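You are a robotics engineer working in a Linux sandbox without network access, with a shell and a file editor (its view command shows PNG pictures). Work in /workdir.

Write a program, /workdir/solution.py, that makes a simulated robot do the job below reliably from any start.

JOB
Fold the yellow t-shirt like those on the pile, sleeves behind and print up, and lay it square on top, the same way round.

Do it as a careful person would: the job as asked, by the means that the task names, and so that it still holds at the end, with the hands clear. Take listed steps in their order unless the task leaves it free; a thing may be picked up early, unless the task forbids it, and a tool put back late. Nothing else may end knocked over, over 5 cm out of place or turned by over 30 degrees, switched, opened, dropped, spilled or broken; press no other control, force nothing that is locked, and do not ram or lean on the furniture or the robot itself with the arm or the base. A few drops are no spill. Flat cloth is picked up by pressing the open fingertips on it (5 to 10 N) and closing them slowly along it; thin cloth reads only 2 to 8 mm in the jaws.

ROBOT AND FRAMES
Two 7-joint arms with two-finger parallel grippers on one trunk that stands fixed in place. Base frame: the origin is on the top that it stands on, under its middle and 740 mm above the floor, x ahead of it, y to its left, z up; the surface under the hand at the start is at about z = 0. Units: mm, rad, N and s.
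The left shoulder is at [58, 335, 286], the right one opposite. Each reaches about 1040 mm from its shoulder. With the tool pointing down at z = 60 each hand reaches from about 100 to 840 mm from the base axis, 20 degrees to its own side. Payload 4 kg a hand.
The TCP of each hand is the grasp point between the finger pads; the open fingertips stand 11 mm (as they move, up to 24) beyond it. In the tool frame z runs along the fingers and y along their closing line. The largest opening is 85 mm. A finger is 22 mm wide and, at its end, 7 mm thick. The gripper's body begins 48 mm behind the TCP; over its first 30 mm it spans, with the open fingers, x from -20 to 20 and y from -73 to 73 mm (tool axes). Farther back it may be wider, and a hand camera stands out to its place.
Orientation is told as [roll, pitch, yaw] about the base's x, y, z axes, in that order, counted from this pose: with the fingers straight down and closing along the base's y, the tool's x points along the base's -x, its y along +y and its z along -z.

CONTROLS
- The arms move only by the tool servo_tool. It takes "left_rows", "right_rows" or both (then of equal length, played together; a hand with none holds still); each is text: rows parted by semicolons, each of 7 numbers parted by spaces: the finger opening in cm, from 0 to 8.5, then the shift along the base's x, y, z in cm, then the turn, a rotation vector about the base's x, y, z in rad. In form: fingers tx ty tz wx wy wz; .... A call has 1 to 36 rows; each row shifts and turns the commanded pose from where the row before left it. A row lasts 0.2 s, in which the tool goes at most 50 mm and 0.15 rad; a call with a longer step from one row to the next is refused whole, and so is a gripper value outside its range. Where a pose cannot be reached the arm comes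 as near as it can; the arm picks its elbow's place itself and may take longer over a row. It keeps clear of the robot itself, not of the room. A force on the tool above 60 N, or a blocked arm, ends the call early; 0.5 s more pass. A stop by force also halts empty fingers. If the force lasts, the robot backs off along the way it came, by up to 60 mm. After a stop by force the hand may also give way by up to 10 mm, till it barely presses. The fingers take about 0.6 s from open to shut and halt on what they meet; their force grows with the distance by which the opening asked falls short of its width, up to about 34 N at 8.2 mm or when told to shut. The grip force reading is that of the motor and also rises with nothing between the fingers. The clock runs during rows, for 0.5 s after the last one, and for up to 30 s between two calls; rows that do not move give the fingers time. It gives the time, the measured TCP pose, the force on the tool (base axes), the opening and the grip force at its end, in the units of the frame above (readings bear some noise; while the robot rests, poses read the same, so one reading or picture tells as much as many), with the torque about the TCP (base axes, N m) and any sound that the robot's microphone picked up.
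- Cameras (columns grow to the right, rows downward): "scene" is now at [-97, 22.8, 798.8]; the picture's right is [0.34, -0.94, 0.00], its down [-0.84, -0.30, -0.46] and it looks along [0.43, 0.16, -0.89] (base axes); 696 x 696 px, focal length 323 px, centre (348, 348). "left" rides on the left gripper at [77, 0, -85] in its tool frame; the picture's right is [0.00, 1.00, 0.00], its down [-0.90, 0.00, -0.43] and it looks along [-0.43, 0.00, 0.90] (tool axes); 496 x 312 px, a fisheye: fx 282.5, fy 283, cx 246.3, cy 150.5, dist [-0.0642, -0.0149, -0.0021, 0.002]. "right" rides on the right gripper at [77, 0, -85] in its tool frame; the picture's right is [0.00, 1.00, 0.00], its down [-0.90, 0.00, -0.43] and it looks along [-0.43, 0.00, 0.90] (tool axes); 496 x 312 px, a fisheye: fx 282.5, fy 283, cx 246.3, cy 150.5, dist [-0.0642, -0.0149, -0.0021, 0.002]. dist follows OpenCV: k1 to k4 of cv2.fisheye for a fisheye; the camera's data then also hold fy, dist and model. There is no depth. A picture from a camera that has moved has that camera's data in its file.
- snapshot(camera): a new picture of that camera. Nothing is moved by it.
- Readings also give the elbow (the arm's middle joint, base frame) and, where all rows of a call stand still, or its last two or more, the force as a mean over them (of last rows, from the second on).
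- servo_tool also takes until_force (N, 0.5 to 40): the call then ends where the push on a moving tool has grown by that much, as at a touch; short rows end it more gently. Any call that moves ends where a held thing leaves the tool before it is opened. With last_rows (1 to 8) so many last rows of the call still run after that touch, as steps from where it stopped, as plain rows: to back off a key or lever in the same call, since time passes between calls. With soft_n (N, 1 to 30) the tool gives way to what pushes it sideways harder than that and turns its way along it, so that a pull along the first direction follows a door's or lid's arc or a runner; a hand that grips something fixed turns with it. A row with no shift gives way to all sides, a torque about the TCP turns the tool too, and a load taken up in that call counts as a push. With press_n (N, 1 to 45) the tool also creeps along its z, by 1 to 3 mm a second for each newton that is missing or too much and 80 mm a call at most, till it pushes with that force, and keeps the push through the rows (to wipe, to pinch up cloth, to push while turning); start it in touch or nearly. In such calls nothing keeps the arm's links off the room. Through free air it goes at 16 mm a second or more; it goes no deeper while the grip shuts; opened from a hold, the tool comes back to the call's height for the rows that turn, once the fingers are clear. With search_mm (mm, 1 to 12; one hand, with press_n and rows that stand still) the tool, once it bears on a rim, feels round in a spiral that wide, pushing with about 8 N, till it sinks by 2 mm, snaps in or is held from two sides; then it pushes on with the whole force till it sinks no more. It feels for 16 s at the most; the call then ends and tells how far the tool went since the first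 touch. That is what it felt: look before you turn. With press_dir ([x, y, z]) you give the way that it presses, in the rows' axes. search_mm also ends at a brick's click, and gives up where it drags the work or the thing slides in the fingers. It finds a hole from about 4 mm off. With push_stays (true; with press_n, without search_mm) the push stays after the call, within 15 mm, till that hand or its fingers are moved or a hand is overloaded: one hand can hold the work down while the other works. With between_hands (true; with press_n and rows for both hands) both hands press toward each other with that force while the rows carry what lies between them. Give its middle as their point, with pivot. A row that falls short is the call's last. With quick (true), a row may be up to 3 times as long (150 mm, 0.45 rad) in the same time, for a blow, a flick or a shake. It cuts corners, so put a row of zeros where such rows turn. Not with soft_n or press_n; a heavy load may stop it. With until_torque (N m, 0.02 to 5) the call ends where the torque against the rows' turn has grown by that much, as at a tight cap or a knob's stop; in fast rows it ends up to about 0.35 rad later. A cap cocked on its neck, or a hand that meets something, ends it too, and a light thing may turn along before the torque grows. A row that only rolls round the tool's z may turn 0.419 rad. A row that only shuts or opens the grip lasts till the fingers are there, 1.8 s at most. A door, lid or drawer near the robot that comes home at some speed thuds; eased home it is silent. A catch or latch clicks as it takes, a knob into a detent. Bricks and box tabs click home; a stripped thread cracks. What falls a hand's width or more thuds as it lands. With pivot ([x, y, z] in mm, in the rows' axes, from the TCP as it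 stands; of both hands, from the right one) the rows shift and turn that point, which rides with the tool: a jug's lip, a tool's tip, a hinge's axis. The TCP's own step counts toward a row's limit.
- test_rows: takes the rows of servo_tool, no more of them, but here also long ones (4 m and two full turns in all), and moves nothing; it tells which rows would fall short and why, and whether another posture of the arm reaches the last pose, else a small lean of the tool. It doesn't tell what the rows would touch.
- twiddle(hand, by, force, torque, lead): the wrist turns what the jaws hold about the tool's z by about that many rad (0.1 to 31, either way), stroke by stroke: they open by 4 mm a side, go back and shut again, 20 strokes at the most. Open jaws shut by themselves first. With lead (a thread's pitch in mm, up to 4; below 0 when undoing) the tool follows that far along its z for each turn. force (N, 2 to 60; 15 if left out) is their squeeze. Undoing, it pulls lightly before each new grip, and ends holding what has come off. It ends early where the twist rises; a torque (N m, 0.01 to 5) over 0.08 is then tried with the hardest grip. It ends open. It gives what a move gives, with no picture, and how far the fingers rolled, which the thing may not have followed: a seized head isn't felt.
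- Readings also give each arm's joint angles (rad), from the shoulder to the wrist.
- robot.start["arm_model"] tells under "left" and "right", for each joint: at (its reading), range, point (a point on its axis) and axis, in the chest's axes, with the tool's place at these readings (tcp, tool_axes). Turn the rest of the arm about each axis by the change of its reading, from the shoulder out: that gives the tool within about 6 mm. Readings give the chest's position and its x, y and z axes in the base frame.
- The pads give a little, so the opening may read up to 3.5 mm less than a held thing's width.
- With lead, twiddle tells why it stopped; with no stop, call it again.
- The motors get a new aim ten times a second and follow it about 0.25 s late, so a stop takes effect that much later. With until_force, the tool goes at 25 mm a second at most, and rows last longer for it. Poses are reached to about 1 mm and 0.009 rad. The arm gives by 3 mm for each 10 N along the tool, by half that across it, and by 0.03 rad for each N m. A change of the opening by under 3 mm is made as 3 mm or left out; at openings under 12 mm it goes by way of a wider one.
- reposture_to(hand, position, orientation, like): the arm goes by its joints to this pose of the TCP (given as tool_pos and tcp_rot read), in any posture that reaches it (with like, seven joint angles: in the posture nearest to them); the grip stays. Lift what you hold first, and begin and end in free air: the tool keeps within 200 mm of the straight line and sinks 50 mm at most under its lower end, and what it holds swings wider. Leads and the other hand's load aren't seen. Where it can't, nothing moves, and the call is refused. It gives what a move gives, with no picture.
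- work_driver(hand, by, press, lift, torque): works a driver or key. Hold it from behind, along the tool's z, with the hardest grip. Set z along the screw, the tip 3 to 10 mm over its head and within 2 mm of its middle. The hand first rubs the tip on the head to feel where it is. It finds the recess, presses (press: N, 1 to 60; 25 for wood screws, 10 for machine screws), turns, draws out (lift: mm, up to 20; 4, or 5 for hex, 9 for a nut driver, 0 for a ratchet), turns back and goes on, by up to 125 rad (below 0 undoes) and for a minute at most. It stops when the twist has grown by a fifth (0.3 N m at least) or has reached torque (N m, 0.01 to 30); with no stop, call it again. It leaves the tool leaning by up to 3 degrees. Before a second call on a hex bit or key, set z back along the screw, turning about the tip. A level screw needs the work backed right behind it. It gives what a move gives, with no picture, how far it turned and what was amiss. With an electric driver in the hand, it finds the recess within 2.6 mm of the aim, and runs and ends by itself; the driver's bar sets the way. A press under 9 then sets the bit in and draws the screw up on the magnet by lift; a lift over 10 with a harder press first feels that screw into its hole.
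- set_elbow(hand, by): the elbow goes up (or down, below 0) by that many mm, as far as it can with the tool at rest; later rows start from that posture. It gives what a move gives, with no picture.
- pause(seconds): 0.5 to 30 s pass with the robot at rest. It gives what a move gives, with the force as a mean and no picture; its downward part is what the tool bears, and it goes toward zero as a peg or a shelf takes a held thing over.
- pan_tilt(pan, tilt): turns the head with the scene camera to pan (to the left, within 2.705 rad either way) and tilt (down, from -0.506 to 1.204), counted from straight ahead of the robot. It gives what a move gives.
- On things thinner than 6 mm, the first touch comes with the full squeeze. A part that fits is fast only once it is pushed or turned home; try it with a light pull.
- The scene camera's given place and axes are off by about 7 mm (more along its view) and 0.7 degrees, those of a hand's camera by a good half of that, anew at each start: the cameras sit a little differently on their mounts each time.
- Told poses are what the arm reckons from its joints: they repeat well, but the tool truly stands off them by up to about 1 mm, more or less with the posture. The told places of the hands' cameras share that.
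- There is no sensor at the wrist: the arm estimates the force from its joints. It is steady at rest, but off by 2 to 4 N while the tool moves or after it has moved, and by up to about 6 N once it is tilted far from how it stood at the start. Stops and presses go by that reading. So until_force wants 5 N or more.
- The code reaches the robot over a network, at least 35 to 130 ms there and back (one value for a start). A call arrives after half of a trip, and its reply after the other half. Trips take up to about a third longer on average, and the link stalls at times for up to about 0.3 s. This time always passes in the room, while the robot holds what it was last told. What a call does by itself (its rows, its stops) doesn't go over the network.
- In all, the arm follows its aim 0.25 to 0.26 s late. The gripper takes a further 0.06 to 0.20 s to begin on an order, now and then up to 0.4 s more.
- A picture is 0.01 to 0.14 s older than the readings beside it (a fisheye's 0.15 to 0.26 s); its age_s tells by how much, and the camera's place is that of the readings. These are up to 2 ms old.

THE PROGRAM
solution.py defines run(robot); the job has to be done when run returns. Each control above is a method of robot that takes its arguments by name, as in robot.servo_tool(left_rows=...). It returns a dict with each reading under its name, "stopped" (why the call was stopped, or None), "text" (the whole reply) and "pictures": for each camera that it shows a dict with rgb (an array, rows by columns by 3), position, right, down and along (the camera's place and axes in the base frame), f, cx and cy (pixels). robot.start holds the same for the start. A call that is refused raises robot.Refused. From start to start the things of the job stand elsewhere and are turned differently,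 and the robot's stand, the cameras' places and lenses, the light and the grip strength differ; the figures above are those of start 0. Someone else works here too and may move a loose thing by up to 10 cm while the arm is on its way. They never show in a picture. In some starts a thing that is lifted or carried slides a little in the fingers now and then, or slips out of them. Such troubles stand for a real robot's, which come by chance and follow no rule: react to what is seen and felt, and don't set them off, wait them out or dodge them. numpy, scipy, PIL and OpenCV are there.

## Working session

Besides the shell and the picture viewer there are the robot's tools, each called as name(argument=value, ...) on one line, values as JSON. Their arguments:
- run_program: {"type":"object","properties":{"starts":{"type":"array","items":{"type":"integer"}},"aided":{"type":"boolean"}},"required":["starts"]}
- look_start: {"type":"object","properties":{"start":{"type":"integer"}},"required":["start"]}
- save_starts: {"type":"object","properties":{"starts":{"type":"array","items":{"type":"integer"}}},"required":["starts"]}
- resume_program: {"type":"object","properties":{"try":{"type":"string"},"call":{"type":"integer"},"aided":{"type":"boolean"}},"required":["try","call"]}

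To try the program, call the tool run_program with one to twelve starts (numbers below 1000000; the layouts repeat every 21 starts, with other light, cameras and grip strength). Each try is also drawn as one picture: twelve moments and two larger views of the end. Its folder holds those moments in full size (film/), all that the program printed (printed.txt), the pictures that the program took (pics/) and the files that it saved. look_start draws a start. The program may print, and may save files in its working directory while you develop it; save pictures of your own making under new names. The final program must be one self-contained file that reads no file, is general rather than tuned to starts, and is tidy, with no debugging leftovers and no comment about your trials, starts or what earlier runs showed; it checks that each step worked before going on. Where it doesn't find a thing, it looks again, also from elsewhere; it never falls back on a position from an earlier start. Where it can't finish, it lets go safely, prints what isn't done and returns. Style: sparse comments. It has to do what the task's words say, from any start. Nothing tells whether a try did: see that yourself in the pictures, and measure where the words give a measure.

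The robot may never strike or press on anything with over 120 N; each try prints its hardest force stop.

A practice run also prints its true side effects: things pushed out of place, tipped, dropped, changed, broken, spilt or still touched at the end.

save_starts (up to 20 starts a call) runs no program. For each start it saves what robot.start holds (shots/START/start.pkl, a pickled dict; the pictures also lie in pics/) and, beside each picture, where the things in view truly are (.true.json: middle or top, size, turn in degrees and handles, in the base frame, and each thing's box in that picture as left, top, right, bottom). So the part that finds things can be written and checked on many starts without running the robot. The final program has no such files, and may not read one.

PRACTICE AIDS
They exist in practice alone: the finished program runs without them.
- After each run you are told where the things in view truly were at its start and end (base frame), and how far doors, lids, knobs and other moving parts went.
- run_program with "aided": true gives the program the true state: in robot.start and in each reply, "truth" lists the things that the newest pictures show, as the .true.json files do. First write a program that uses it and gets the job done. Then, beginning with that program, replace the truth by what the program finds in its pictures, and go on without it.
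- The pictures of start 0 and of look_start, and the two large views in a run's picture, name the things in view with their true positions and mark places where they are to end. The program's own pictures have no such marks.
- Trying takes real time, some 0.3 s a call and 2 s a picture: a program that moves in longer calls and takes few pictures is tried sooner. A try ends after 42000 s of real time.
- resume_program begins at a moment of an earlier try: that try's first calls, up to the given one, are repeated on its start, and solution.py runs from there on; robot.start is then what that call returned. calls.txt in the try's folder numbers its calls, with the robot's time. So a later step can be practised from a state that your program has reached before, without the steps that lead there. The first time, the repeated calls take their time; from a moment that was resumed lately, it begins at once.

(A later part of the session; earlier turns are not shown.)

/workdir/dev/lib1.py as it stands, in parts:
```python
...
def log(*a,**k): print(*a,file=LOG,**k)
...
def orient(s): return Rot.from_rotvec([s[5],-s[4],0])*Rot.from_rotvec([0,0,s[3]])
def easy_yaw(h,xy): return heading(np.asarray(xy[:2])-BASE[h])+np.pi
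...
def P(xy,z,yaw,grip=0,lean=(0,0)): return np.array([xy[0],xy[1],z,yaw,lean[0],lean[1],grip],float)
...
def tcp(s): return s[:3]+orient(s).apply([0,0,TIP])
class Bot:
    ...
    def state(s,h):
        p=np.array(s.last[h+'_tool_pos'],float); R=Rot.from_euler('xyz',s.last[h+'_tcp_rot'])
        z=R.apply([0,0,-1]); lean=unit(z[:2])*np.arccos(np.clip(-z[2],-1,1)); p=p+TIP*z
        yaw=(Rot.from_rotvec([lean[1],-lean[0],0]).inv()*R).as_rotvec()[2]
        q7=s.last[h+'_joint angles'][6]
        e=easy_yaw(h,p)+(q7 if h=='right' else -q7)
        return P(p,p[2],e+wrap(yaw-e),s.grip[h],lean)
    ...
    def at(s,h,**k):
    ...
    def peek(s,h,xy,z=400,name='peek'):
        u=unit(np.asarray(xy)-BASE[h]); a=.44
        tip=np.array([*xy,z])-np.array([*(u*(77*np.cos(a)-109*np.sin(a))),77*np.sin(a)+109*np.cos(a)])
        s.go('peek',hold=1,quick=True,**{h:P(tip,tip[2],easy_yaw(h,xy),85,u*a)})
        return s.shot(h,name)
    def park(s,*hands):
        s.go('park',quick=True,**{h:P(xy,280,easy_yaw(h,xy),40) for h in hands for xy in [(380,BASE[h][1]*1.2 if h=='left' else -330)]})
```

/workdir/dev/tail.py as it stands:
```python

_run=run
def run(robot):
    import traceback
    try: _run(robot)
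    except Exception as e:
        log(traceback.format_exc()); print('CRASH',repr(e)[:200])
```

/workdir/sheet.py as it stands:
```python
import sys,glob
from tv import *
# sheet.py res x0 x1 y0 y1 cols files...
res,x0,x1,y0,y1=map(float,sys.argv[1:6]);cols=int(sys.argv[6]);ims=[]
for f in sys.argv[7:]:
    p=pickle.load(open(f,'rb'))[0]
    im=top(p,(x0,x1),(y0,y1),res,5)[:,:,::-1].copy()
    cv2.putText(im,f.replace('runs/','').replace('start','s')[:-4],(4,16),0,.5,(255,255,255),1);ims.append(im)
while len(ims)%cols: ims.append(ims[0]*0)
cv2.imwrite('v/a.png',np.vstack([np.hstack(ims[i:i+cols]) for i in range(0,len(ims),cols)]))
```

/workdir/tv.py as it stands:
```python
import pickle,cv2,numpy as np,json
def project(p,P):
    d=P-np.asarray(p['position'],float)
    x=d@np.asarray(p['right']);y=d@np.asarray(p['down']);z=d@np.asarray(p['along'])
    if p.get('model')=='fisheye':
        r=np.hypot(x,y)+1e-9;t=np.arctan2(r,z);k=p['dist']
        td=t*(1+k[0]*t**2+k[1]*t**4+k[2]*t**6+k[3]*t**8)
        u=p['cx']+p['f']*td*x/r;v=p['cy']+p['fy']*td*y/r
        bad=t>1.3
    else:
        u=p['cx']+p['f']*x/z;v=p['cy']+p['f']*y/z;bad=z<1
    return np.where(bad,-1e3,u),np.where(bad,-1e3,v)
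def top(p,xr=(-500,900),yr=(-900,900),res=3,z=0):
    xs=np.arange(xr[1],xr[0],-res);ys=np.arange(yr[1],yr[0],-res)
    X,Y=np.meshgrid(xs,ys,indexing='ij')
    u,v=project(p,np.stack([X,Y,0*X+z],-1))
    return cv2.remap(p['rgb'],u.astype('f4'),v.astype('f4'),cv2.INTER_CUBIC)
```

```bash
cd /workdir; grep -v 'park\|peek\|over' runs/010*/log.txt | cut -c1-200;  python3 sheet.py 1 100 620 -150 350 3 runs/010*/*peek.pkl; python3 -c "
from tv import *
import glob
A=cv2.imread('v/a.png')
p=pickle.load(open(glob.glob('runs/010*/*pile.pkl')[0],'rb'))[0]
ims=[top(p,(100,412),(-400,-100),.6,50)[:,:,::-1]]
for f in sorted(glob.glob('runs/010*/*scene.pkl'))[1:]:
    p=pickle.load(open(f,'rb'))[0];T=np.array([[430,100,240]]) if len(ims)==1 else np.array([[375,-250,240]])
    u,v=project(p,T);u=int(u[0]);v=int(v[0])
    ims.append(cv2.resize(p['rgb'][v-104:v+104,u-100:u+100,::-1],(500,520),interpolation=cv2.INTER_CUBIC))
cv2.imwrite('v/a.png',np.vstack([A,np.hstack([cv2.resize(i,(500,520)) for i in ims])]))
"
```

```text
[1] shot scene None truth [363, 104, 5] [[145, -60, 2], [139, 250, 10], [442, 269, 1], [460, -61, 1]] [560, 111, 2] 0.92 27.0
[3] down t=58.5 (25) | l: [171.5 -48.8   6.8] q7 -0.9 w35.5 F[2.3, -0.1, 0.8] g0.0 | r: [468.7 -77.5   6.2] q7 -0.4 w36.4 F[1.5, -0.7, 2.7] g0.1
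[4] pinch t=60.4 (62) | l: [171.  -33.1   2.4] q7 -0.9 w3.1 F[1.7, -1.7, 6.0] g21.4 | r: [468.7 -59.1   4. ] q7 -0.4 w3.6 F[2.1, -0.9, 6.1] g22.1
[5] fold t=63.4 (122) | l: [166.2  78.9 117.5] q7 -1.1 w25.2 F[0.7, 0.8, -0.9] g0.1 | r: [460.8 125.7 117.6] q7 -0.7 w25.2 F[1.7, 1.4, -0.1] g0.0
[11] down t=73.9 (150) | l: [161.8 241.4   8.3] q7 -0.4 w36.8 F[0.9, -2.0, 7.0] g0.4 | r: [454.7 286.7   7.2] q7 -0.9 w35.5 F[0.6, 0.6, -1.6] g0.2
[12] pinch t=75.7 (188) | l: [160.5 225.6   6.3] q7 -0.5 w2.4 F[2.4, 1.8, 8.2] g5.6 | r: [456.4 272.    5. ] q7 -0.9 w3.6 F[1.1, 1.9, 4.8] g15.3
[13] fold t=78.8 (237) | l: [166.  112.9 117.9] q7 -1.0 w25.6 F[1.6, 0.4, -0.9] g0.0 | r: [463.2  88.  116. ] q7 -0.8 w25.2 F[-1.5, 0.0, 1.1] g0.0
[19] down t=90.0 (267) | l: [150.7 159.1   8.7] q7 1.7 w36.4 F[1.5, -0.1, 2.7] g0.3 | r: [155.4  30.5   7.2] q7 0.4 w35.5 F[2.0, -2.0, 1.1] g0.1
[20] pinch t=91.8 (299) | l: [167.1 161.9   6.4] q7 1.7 w3.6 F[-0.1, -0.5, 7.0] g9.0 | r: [173.3  33.4   5.7] q7 0.4 w5.5 F[-1.4, 0.6, 6.7] g15.7
[21] fold t=96.4 (357) | l: [568.7 177.2 117.8] q7 2.1 w25.6 F[1.0, 0.3, -0.5] g0.0 | r: [572.6  46.9 116.8] q7 1.0 w25.6 F[2.0, -1.8, -0.1] g0.1
[27] down t=108.2 (379) | l: [352.4 103.6  10.2] q7 -0.9 w44.4 F[1.2, -0.9, -0.5] g0.1
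[28] pinch t=110.1 (403) | l: [374.6 104.    4.8] q7 -1.0 w3.6 F[-1.2, -0.5, 4.4] g21.5
[29] lift t=113.4 (448) | l: [434.9 106.5 327.8] q7 -1.4 w3.6 F[0.8, 0.7, -0.8] g21.6
[30] shot scene None truth [434, 103, 198] [[482, 61, 93], [498, 149, 104], [408, 183, 93], [422, 22, 89]] [460, 85, 122] 0.15 339.0
[31] carry t=119.3 (511) | l: [ 375.  -250.4  329.8] q7 0.7 w3.1 F[1.2, -0.5, -0.8] g21.6 | r: [ 429.9 -449.5  298.7] q7 0.0 w39.6 F[1.1, 0.0, -2.0] g0.0
[32] shot scene None truth [378, -252, 198] [[335, -221, 87], [314, -292, 107], [429, -329, 99], [371, -178, 82]] [364, -233, 122] 0.14 341.0
[33] lay t=122.4 (554) | l: [ 157.2 -256.3   58.9] q7 0.6 w25.2 F[1.1, 0.7, -0.1] g0.0
     SHORT left 158 wanted [ 200.  -200.   200.     1.6    0.     0.    25. ] [1.794, 1.0, 0.841, 1.246, -0.735, 1.206, 0.606]
[36] shot left pile truth [287, -233, 57] [[339, -214, 43], [261, -280, 43], [354, -361, 20], [370, -157, 8]] [364, -208, 57] 0.28 91.0
```

View /workdir/v/a.png

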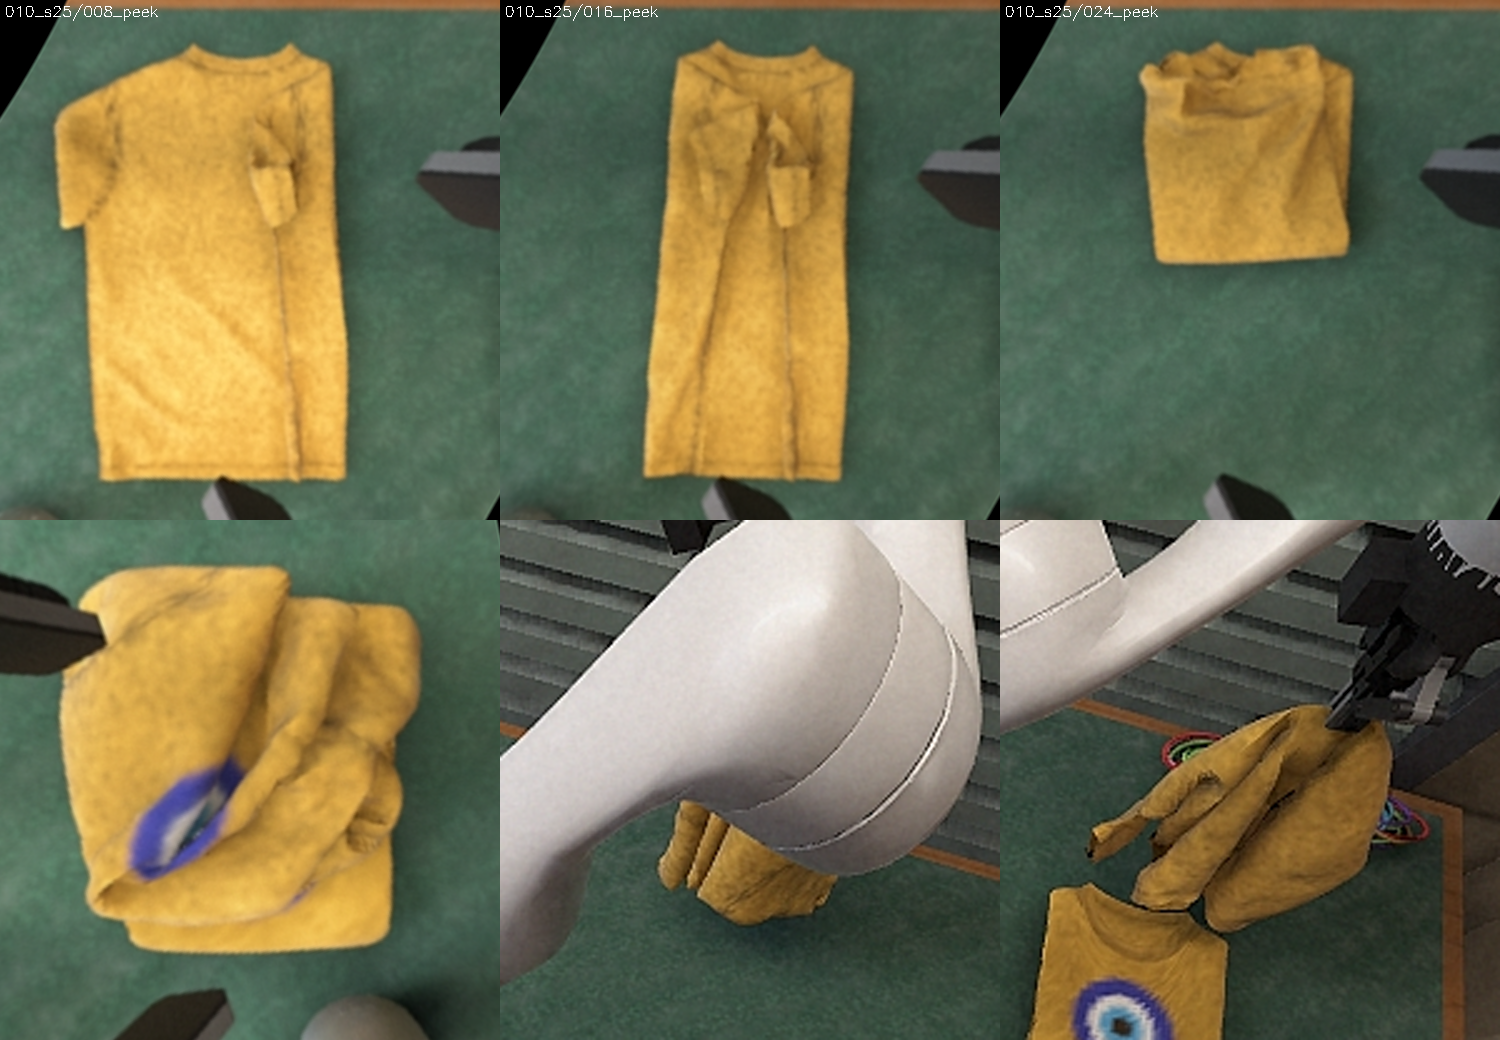

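```bash
cd /workdir
python3 -c "
from tv import *
ims=[]
for s,xr,yr in ((12,(-400,1500),(-300,1400)),(13,(-900,1000),(-1300,400))):
    p=pickle.load(open(f'shots/{s}/start.pkl','rb'))['pictures']['scene']
    im=top(p,xr,yr,3,-740)[:,:,::-1].copy()
    for y in range(-1300,1500,100):
        c=int((yr[1]-y)/3); cv2.line(im,(c,0),(c,8),(0,255,255),1); cv2.putText(im,str(y//100),(c-6,22),0,.4,(0,255,255),1)
    if s==12: cv2.line(im,((yr[1]-730)//3,0),((yr[1]-730)//3,700),(0,0,255),1)
    else: cv2.line(im,((yr[1]+480)//3,0),((yr[1]+480)//3,700),(0,0,255),1)
    ims.append(im)
a=np.hstack(ims)
p=pickle.load(open('shots/16/start.pkl','rb'))['pictures']['scene']
b=cv2.resize(p['rgb'][430:630,400:600,::-1],(a.shape[0],a.shape[0]),interpolation=cv2.INTER_CUBIC)
cv2.imwrite('v/a.png',np.hstack([a,b]))
"
```

```text
(no output)
```

View /workdir/v/a.png

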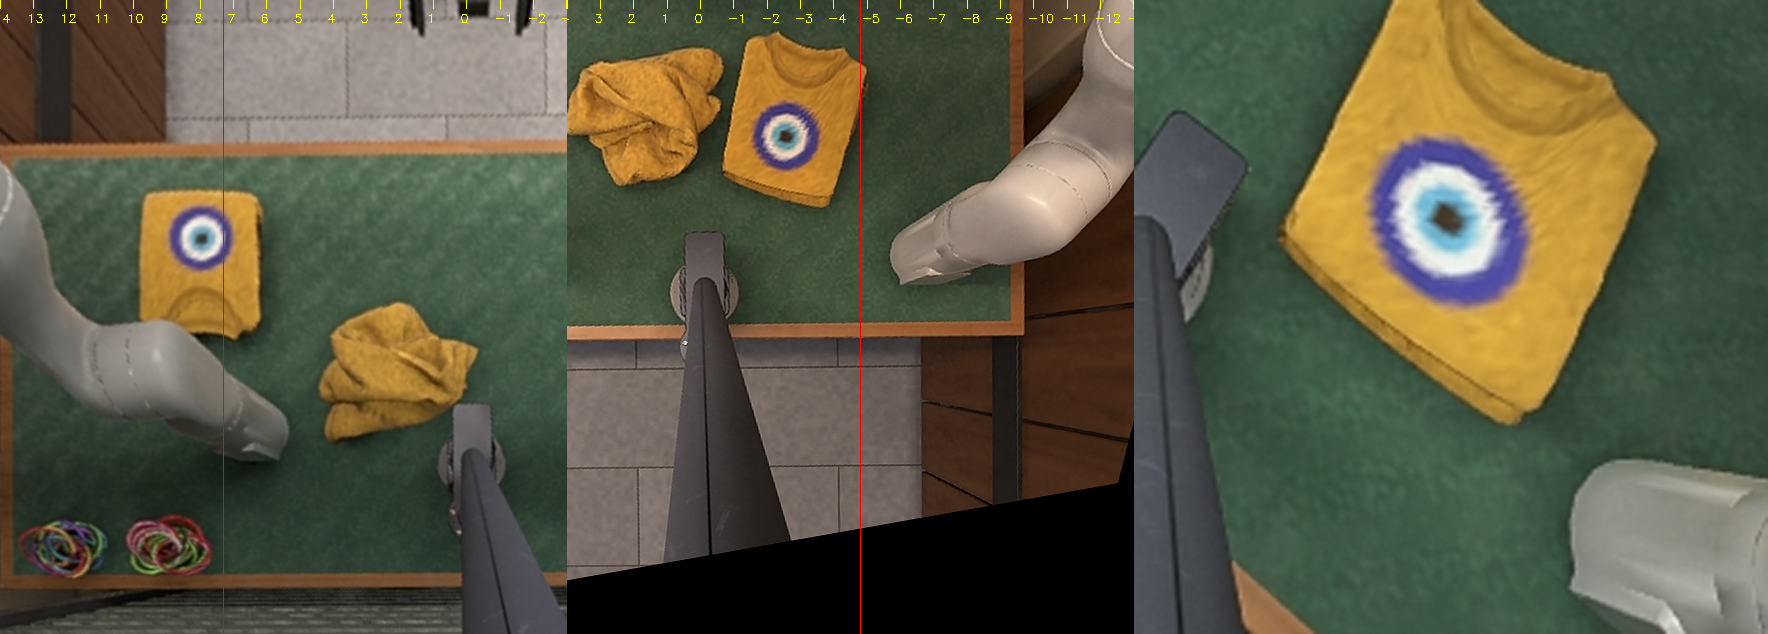

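```bash
cd /workdir
cat > dev/e7.py <<'E'
def test(b,name,**ways):
    rows={}
    for h,W in ways.items():
        a=b.state(h); R=[]
        for w in W:
            R.append([w[6]/10,*(tcp(w)-tcp(a))/10,*(orient(w)*orient(a).inv()).as_rotvec()]); a=w
        rows[h+'_rows']='; '.join(' '.join(f'{v:.4f}' for v in r) for r in R)
    t=time.time(); o=b.r.test_rows(**rows)
    log(name,round(time.time()-t,1),[k for k in o if k not in('text','stopped','pictures')] if name=='mast v' else '',o['text'][:330].replace('\n',' / '))
def run(robot):
    b=Bot(robot); b.park('left','right')
    def line(h,p0,p1,z,dy=0,lean=(0,0),n=14,g=30):
        pts=np.linspace(p0,p1,n+1); return [P(p,z,easy_yaw(h,p0)+dy,g,lean) for p in pts]
    test(b,'mast v',right=line('right',(200,0),(60,0),10))
    test(b,'mast v cam+x',right=line('right',(200,0),(60,0),10,-1.1))
    test(b,'mast v cam-x',right=line('right',(200,0),(60,0),10,1.97))
    test(b,'mast lean.3',right=line('right',(200,0),(60,0),10,-1.1,(-.3,0)))
    test(b,'mast z250',right=line('right',(200,0),(60,0),250,-1.1))
    test(b,'mast z450',right=line('right',(200,0),(60,0),450,-1.1))
    test(b,'mast side',right=line('right',(60,-170),(60,-30),10,0,(0,.3)))
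    test(b,'own base',right=line('right',(260,-330),(120,-330),10,0,(-.55,0)))
    test(b,'own base z260',right=line('right',(260,-330),(120,-330),260,0,(-.55,0)))
    test(b,'other base v',right=line('right',(260,300),(120,300),50,-1))
    test(b,'other base lean',right=line('right',(260,300),(120,300),50,-1,(-.4,.2)))
    test(b,'other base lean z260',right=line('right',(260,300),(120,300),260,-1,(-.4,.2)))
    test(b,'own base z450',right=line('right',(260,-330),(120,-330),450,0,(-.4,0)))
    for nm,dy,l in (('pair camfwd',.75,0),('pair camfwd lean.15',.75,.15),('pair camin',-.8,0),('pair camin lean.3',-.8,.3),('pair camout',2.3,0)):
        test(b,nm,left=line('left',(350,140),(350,0),10,dy-.15,(0,-l)),right=line('right',(350,-140),(350,0),10,-dy+.15,(0,l)))
    b.peek('left',(229,63),300,'heap'); b.park('left'); b.peek('right',(258,-252),350,'pile')
E
cat dev/lib1.py dev/e7.py dev/tail.py > solution.py; python3 dev/mock.py 4 2 | cut -c1-100
```

```text
[5] peek t=6.4 (0) | r: [ 236.4 -260.5  218.6] q7 -0.2 w85.0 F[0.0, 0.0, 0.0] g0.1
[6] shot right pile truth [229, 63, 26] [[248, 59, 1], [206, 111, 1], [180, 144, 5], [305, -1, 1]] [
```

run_program(starts=[4])

```text
start 4: the program ran to its end; ended at 9 s after 24 calls; force stops 0; side effects: none; picture: runs/011_start4/film.png
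truly, at the start (base frame, mm): yellow souvenir t-shirt middle [229.0, 63.0, 26.0], its own corners (two of the hem, then the upper outer ends) [[248.0, 59.0, 1.0], [206.0, 111.0, 1.0], [180.0, 144.0, 5.0], [305.0, -1.0, 1.0]], the middle of its top edge [213.0, 177.0, 1.0], 24% lying open; folded yellow t-shirt middle [258.0, -252.0, 31.0], turned -88.0 degrees; cord bracelet bundle middle [570.0, -310.0, 17.0], turned -84.0 degrees; folded yellow t-shirt middle [257.0, -260.0, 10.0], turned -91.0 degrees; cord bracelet bundle middle [570.0, -470.0, 17.0], turned -98.0 degrees
truly, at the end (base frame, mm): yellow souvenir t-shirt middle [229.0, 63.0, 26.0], its own corners (two of the hem, then the upper outer ends) [[248.0, 59.0, 1.0], [206.0, 111.0, 1.0], [180.0, 144.0, 5.0], [305.0, -1.0, 1.0]], the middle of its top edge [213.0, 177.0, 1.0], 24% lying open; folded yellow t-shirt middle [258.0, -252.0, 31.0], turned -88.0 degrees; folded yellow t-shirt middle [257.0, -260.0, 10.0], turned -91.0 degrees; cord bracelet bundle middle [570.0, -310.0, 17.0], turned -84.0 degrees
```

```bash
cd /workdir; cut -c1-420 runs/011*/log.txt
```

```text
[1] park t=3.2 (3) | l: [379.7 396.6 280.3] q7 0.0 w40.3 F[0.6, 0.0, -1.1] g0.1 | r: [ 380.2 -330.3  280. ] q7 0.0 w40.3 F[0.0, 2.4, 1.2] g0.1
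mast v 0.4 ['right hand would fall short'] right hand would fall short: row 13, 14, 15 (row 13: the arm would meet the robot's body; short by 13.0 mm and 0.0 rad; no clear posture reaches the last pose from here)
mast v cam+x 0.3  right hand would fall short: row 15 (row 15: the arm would meet the robot's body; short by 9.0 mm and 0.0 rad; no clear posture reaches the last pose from here)
mast v cam-x 0.5  right hand would fall short: row 1, 2, 3, 4, 5, 6, 7, 8, 9, 10, 11, 12, 13, 14, 15 (row 1: the arm would meet the robot's body; short by 18.0 mm and 0.122 rad; no clear posture reaches the last pose from here)
mast lean.3 0.1  every row is in reach
mast z250 0.1  every row is in reach
mast z450 0.1  every row is in reach
mast side 0.3  right hand would fall short: row 1, 2, 3, 4, 5, 6, 7, 8, 9, 10, 11, 12, 13, 14, 15 (row 1: joint 4 at its end (1 is at the shoulder); short by 228.0 mm and 0.82 rad; no clear posture reaches the last pose from here)
own base 0.3  every row is in reach
own base z260 0.1  every row is in reach
other base v 0.4  right hand would fall short: row 11, 12, 13, 14, 15 (row 11: the arm would meet the robot's body; short by 6.0 mm and 0.0 rad; no clear posture reaches the last pose from here)
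other base lean 0.4  right hand would fall short: row 15 (row 15: the arm would meet the robot's body; short by 13.0 mm and 0.0 rad; no clear posture reaches the last pose from here)
other base lean z260 0.4  right hand would fall short: row 15 (row 15: the arm would meet the other arm; short by 10.0 mm and 0.0 rad; no clear posture reaches the last pose from here)
own base z450 0.3  right hand would fall short: row 1, 2, 3, 4, 5, 6, 7, 8, 9, 10, 11, 12, 13, 14, 15 (row 1: joint 6 at its end (1 is at the shoulder); short by 21.0 mm and 0.035 rad; no clear posture reaches the last pose from here; it does with the tool turned by [0.244, 0.0, -0.105] rad about the base axes)
pair camfwd 0.8  right hand would fall short: row 11, 12 (row 11: the arm would meet the other arm; short by 10.0 mm and 0.0 rad; another posture of the arm reaches the last pose)
pair camfwd lean.15 0.5  every row is in reach
pair camin 0.6  every row is in reach
pair camin lean.3 0.1  every row is in reach
pair camout 0.8  left hand would fall short: row 10, 11, 12 (row 10: the arm would meet the other arm; short by 10.0 mm and 0.0 rad; another posture of the arm reaches the last pose) / right hand would fall short: row 11, 12 (row 11: the arm would meet the other arm; short by 10.0 mm and 0.0 rad; another posture of the arm reaches the last pose)
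[2] peek t=6.1 (11) | l: [216.7  82.2 168.6] q7 0.3 w84.8 F[-1.2, -0.2, -0.8] g0.0
[4] park t=7.9 (14) | l: [380.2 396.1 278.9] q7 0.0 w40.3 F[0.3, -0.8, -0.5] g0.2
[5] peek t=9.3 (15) | r: [ 236.  -261.2  218.7] q7 0.1 w85.3 F[1.0, 0.9, 0.4] g0.0
```

```bash
cd /workdir
python3 -c "
from tv import *
import glob
W=600;img=np.zeros((W,W,3),np.uint8);acc=np.zeros((W,W));col=np.zeros((W,W,3))
pics=[]
for s in range(20):
    d=pickle.load(open(f'shots/{s}/start.pkl','rb'))['pictures']
    pics+=[(s,c,d[c]) for c in d]
for f in glob.glob('runs/*/*peek.pkl')[:8]+glob.glob('runs/011*/*.pkl'): pics.append((f,'x',pickle.load(open(f,'rb'))[0]))
for s,c,p in pics:
    im=cv2.GaussianBlur(top(p,(100,650),(-400,500),3),(0,0),1).reshape(-1,3).astype(float)+4
    im=im[im.max(1)>30]
    a=np.log(im[:,0]/im[:,1]);b=np.log(im[:,1]/im[:,2])
    g=(a<-.2)&(b>.05);y=(b>.75)&(a>.1)
    if c!='left' and g.any() and y.any(): print(s if c!='x' else s[5:20],c[0],'felt',np.median(a[g]).round(2),np.median(b[g]).round(2),'yel',np.median(a[y]).round(2),np.median(b[y]).round(2),np.median(im[y],0).astype(int),end=' | \n' if c!='scene' else ' | ')
    i=np.clip(((a+1.2)*250).astype(int),0,W-1);j=np.clip(((2-b)*250).astype(int),0,W-1)
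    np.add.at(acc,(j,i),1);np.add.at(col,(j,i),im)
col/=np.maximum(acc,1)[...,None];col/=col.max(2,keepdims=True)+1
img=(col*np.clip(np.log1p(cv2.GaussianBlur(acc,(0,0),1))/4,0,1)[...,None]*255).astype(np.uint8)[:,:,::-1].copy()
for v in np.arange(-1,2,.5):
    cv2.putText(img,str(v),(int((v+1.2)*250),595),0,.4,(255,255,255));cv2.putText(img,str(v),(0,int((2-v)*250)),0,.4,(255,255,255))
cv2.imwrite('v/a.png',img)
" | cut -c1-130
```

```text
0 s felt -0.27 0.23 yel 0.28 0.85 [203 154  64] | 0 r felt -0.25 0.23 yel 0.28 0.8 [236 177  79] | 
1 s felt -0.24 0.28 yel 0.31 0.94 [177 130  50] | 1 r felt -0.23 0.33 yel 0.31 0.97 [216 158  60] | 
2 s felt -0.22 0.29 yel 0.34 0.94 [217 155  59] | 2 r felt -0.25 0.25 yel 0.25 0.82 [239 185  81] | 
3 s felt -0.28 0.25 yel 0.29 0.87 [176 132  55] | 3 r felt -0.25 0.24 yel 0.28 0.95 [158 120  47] | 
4 s felt -0.28 0.21 yel 0.28 0.88 [177 134  55] | 4 r felt -0.22 0.28 yel 0.34 0.95 [233 164  63] | 
5 s felt -0.27 0.22 yel 0.3 0.9 [163 122  48] | 5 r felt -0.26 0.25 yel 0.28 0.86 [252 190  80] | 
6 s felt -0.32 0.23 yel 0.25 0.9 [173 135  53] | 6 r felt -0.31 0.25 yel 0.26 0.85 [220 171  73] | 
7 s felt -0.29 0.17 yel 0.29 0.88 [155 116  47] | 7 r felt -0.28 0.18 yel 0.27 0.92 [190 144  58] | 
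8 s felt -0.29 0.2 yel 0.27 0.85 [173 132  57] | 8 r felt -0.23 0.23 yel 0.3 0.84 [146 107  45] | 
9 s felt -0.27 0.18 yel 0.28 0.84 [184 139  59] | 9 r felt -0.25 0.19 yel 0.29 0.86 [238 177  75] | 
10 s felt -0.26 0.27 yel 0.29 0.93 [179 134  52] | 10 r felt -0.25 0.3 yel 0.26 0.92 [246 186  72] | 
11 s felt -0.26 0.19 yel 0.3 0.87 [174 129  53] | 11 r felt -0.26 0.18 yel 0.26 0.83 [215 165  71] | 
12 s felt -0.26 0.23 yel 0.3 0.88 [183 137  56] | 12 r felt -0.29 0.22 yel 0.23 0.81 [256 201  88] | 
13 s felt -0.21 0.32 yel 0.39 0.98 [188 128  47] | 13 r felt -0.24 0.26 yel 0.29 0.91 [244 182  71] | 
14 s felt -0.24 0.29 yel 0.32 0.95 [206 151  57] | 14 r felt -0.22 0.32 yel 0.31 0.88 [232 169  69] | 
15 s felt -0.24 0.24 yel 0.31 0.86 [233 170  72] | 15 r felt -0.31 0.19 yel 0.23 0.79 [224 179  80] | 
16 s felt -0.3 0.22 yel 0.25 0.88 [197 153  63] | 16 r felt -0.29 0.23 yel 0.24 0.85 [210 164  68] | 
17 s felt -0.24 0.27 yel 0.33 0.93 [186 133  51] | 17 r felt -0.21 0.34 yel 0.37 0.93 [248 170  66] | 
18 s felt -0.28 0.22 yel 0.28 0.87 [177 134  55] | 18 r felt -0.29 0.19 yel 0.26 0.79 [223 172  78] | 
19 s felt -0.23 0.26 yel 0.34 0.91 [162 115  46] | 19 r felt -0.24 0.23 yel 0.32 0.91 [228 165  67] | 
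006_start25/016 x felt -0.28 0.18 yel 0.26 0.79 [202 155  70] | 
010_start25/008 x felt -0.28 0.18 yel 0.26 0.79 [226 173  78] | 
010_start25/016 x felt -0.29 0.18 yel 0.28 0.82 [200 151  66] | 
010_start25/024 x felt -0.29 0.18 yel 0.28 0.8 [184 141  63] | 
005_start4/008_ x felt -0.27 0.24 yel 0.28 0.79 [154 120  55] | 
005_start4/018_ x felt -0.23 0.29 yel 0.34 0.9 [235 167  67] | 
005_start25/008 x felt -0.31 0.16 yel 0.38 0.94 [129  90  34] | 
005_start25/018 x felt -0.3 0.18 yel 0.27 0.8 [219 167  74] | 
011_start4/003_ x felt -0.26 0.24 yel 0.28 0.86 [212 161  68] | 
011_start4/006_ x felt -0.21 0.3 yel 0.34 0.93 [228 161  62] | 
```

View /workdir/v/a.png

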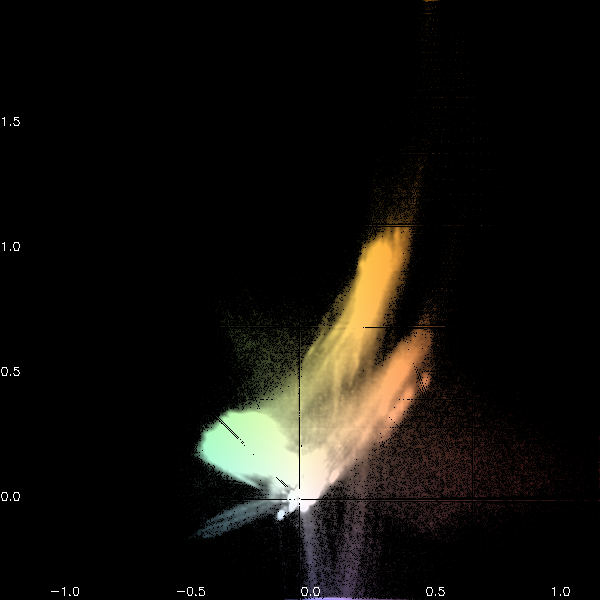

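```bash
cd /workdir && ls dev runs && cat dev/lib1.py
```

```text
dev:
e1.py
e2.py
e3.py
e4.py
e5.py
e6.py
e7.py
lib0.py
lib1.py
mock.py
tail.py

runs:
002_start4
003_start25
003_start4
003_start46
003_start67
004_start25
004_start4
004_start46
004_start67
005_start25
005_start4
005_start46
006_start25
006_start4
006_start46
006_start67
007_start46
008_start25
009_start25
010_start25
011_start4
import numpy as np, cv2, pickle, time, os, re
from scipy.spatial.transform import Rotation as Rot
HANDS=('left','right')
BASE={'left':np.array([60.,330.]),'right':np.array([60.,-330.])}
SHOULDER_Z,UPPER,FORE,WRIST,TIP=286.,421.,314.,310.,24.
LOG=open('log.txt','w',buffering=1); T0=time.time()
np.set_printoptions(precision=1,suppress=True)
def log(*a,**k): print(*a,file=LOG,**k)
def variant(): return int(re.search(r'start(\d+)',os.getcwd()).group(1))//21
def unit(v): v=np.asarray(v,float); return v/(np.linalg.norm(v)+1e-9)
def heading(v): return np.arctan2(v[1],v[0])
def way(a): return np.array([np.cos(a),np.sin(a)])
def perp(v): return np.array([-v[1],v[0]])
def wrap(a,period=2*np.pi): return (a+period/2)%period-period/2
def orient(s): return Rot.from_rotvec([s[5],-s[4],0])*Rot.from_rotvec([0,0,s[3]])
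def easy_yaw(h,xy): return heading(np.asarray(xy[:2])-BASE[h])+np.pi
def jaw_yaw(h,xy,closing,near=None):
    e=easy_yaw(h,xy) if near is None else near; return e+wrap(heading(closing)-np.pi/2-e,np.pi)
def P(xy,z,yaw,grip=0,lean=(0,0)): return np.array([xy[0],xy[1],z,yaw,lean[0],lean[1],grip],float)
LEANS=np.arange(-.7,1.5,.01)
def lean_range(h,p):
    r=np.linalg.norm(p[:2]-BASE[h])-(WRIST+TIP)*np.sin(LEANS)
    z=p[2]+(WRIST+TIP)*np.cos(LEANS)-SHOULDER_Z
    d=np.hypot(r,z)
    fore=np.arctan2(z,r)-np.arccos(np.clip((d*d+FORE**2-UPPER**2)/(2*d*FORE),-1,1))
    ok=(d>258)&(d<718)&(r>130)&(fore-(LEANS-np.pi/2)<1.95)
    return (LEANS[ok].min(),LEANS[ok].max()) if ok.any() else None
def reachable(h,s):
    u=unit(s[:2]-BASE[h]); s=s.copy(); lim=lean_range(h,s)
    if lim is None: raise RuntimeError(f'{h} cannot reach {s[:3]}')
    a=s[4:6]@u; s[4:6]+=u*(np.clip(a,*lim)-a); return s
def tcp(s): return s[:3]+orient(s).apply([0,0,TIP])
class Bot:
    def __init__(s,robot):
        s.r=robot; s.last=robot.start; s.n=0
        s.grip={h:(s.last[h+'_width'] if s.last[h+'_gripper_force']<1.5 else 0.) for h in HANDS}
        s.grip={h:min(85.,g) for h,g in s.grip.items()}
    def state(s,h):
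        p=np.array(s.last[h+'_tool_pos'],float); R=Rot.from_euler('xyz',s.last[h+'_tcp_rot'])
        z=R.apply([0,0,-1]); lean=unit(z[:2])*np.arccos(np.clip(-z[2],-1,1)); p=p+TIP*z
        yaw=(Rot.from_rotvec([lean[1],-lean[0],0]).inv()*R).as_rotvec()[2]
        q7=s.last[h+'_joint angles'][6]
        e=easy_yaw(h,p)+(q7 if h=='right' else -q7)
        return P(p,p[2],e+wrap(yaw-e),s.grip[h],lean)
    def call(s,name,tag='',**k):
        o=getattr(s.r,name)(**k); s.n+=1
        if 'left_tool_pos' in o: s.last=o
        if name!='snapshot':
            log(f"[{s.n}] {tag or name} t={o['time']} ({time.time()-T0:.0f})",*[f"{h[0]}: {s.state(h)[:3]} q7 {o[h+'_joint angles'][6]:.1f} w{o[h+'_width']} F{o[h+'_wrist_force']} g{o[h+'_gripper_force']}" for h in HANDS if h+'_rows' in k],sep=' | ')
            x=[l for l in o['text'].split('\n') if l and not re.match(r'(left|right)[_ ]|chest|head pan|time',l)]
            if x: log('     !!',x)
        return o
    def go(s,tag='',step=48.,turn=.145,hold=0,**k):
        ways={h:np.atleast_2d(k.pop(h)) for h in HANDS if h in k}
        if k.get('quick') and step==48: step,turn=100,.35
        cur={h:s.state(h) for h in ways}; rows={h:[] for h in ways}; was=dict(cur)
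        for i in range(max(len(w) for w in ways.values())):
            to={h:w[min(i,len(w)-1)] for h,w in ways.items()}
            for n in range(1,200):
                pts={h:[was[h]]+[reachable(h,q) for q in np.linspace(cur[h],to[h],n+1)[1:]] for h in ways}
                new={h:np.array([[to[h][6]/10,*(tcp(b)-tcp(a))/10,*(orient(b)*orient(a).inv()).as_rotvec()] for a,b in zip(q,q[1:])]) for h,q in pts.items()}
                if all(np.linalg.norm(r[:,1:4],axis=1).max()*10<=step and np.linalg.norm(r[:,4:],axis=1).max()<=turn and abs(to[h][3]-cur[h][3])<n*1.5 for h,r in new.items()): break
            for h in ways: rows[h]+=new[h].tolist(); was[h]=pts[h][-1]
            cur=to
        for h in ways: rows[h]+=[[cur[h][6]/10,0,0,0,0,0,0]]*hold
        o=s.play(rows,tag,**k)
        for h in ways:
            e=np.linalg.norm(s.state(h)[:3]-cur[h][:3])
            if e>6: log('     SHORT',h,round(e),'wanted',cur[h],o[h+'_joint angles'])
        return o
    def play(s,rows,tag='',**k):
        N=len(next(iter(rows.values())))
        for a in range(0,N,36):
            o=s.call('servo_tool',tag,**{h+'_rows':'; '.join(' '.join(f'{v:.4f}' for v in r) for r in rows[h][a:a+36]) for h in rows},**k)
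            if o['stopped']: break
        for h in rows: s.grip[h]=rows[h][-1][0]*10
        return o
    def at(s,h,**k):
        v=s.state(h); v[4:6]=0
        for a,b in k.items():
            if a=='xy': v[:2]=b
            elif a=='lean': v[4:6]=b
            elif a=='dz': v[2]+=b
            elif a=='dxy': v[:2]+=b
            else: v[{'z':2,'yaw':3,'grip':6}[a]]=b
        return v
    def shirt(s,o=None):
        for t in (o or s.last).get('truth') or []:
            if 'souvenir' in t['name']: return t
    def shot(s,c='scene',name=None):
        o=s.call('snapshot',camera=c); t=s.shirt(o)
        if t: log(f'[{s.n}] shot',c,name,'truth',*[np.array(t[k]).astype(int).tolist() for k in ('centre','own_corners','neck')],t['lies_open'],t['top_z'])
        pickle.dump((o['pictures'][c],o.get('truth')),open(f'{s.n:03d}_{name or c}.pkl','wb'))
        return o
    def pinch(s,spots,opening=40,z=6,press=7,n=4):
        s.go('down',**{h:[P(xy,50,yaw,opening),P(xy,z,yaw,opening)] for h,(xy,yaw) in spots.items()})
        rows=[[opening/10,0,0,0,0,0,0]]*2+[[opening/10*(1-(i+1)/n),0,0,0,0,0,0] for i in range(n)]
        return s.play({h:rows for h in spots},'pinch',press_n=press)
    def peek(s,h,xy,z=400,name='peek'):
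        u=unit(np.asarray(xy)-BASE[h]); a=.44
        tip=np.array([*xy,z])-np.array([*(u*(77*np.cos(a)-109*np.sin(a))),77*np.sin(a)+109*np.cos(a)])
        s.go('peek',hold=1,quick=True,**{h:P(tip,tip[2],easy_yaw(h,xy),85,u*a)})
        return s.shot(h,name)
    def park(s,*hands):
        s.go('park',quick=True,**{h:P(xy,280,easy_yaw(h,xy),40) for h in hands for xy in [(380,BASE[h][1]*1.2 if h=='left' else -330)]})
```

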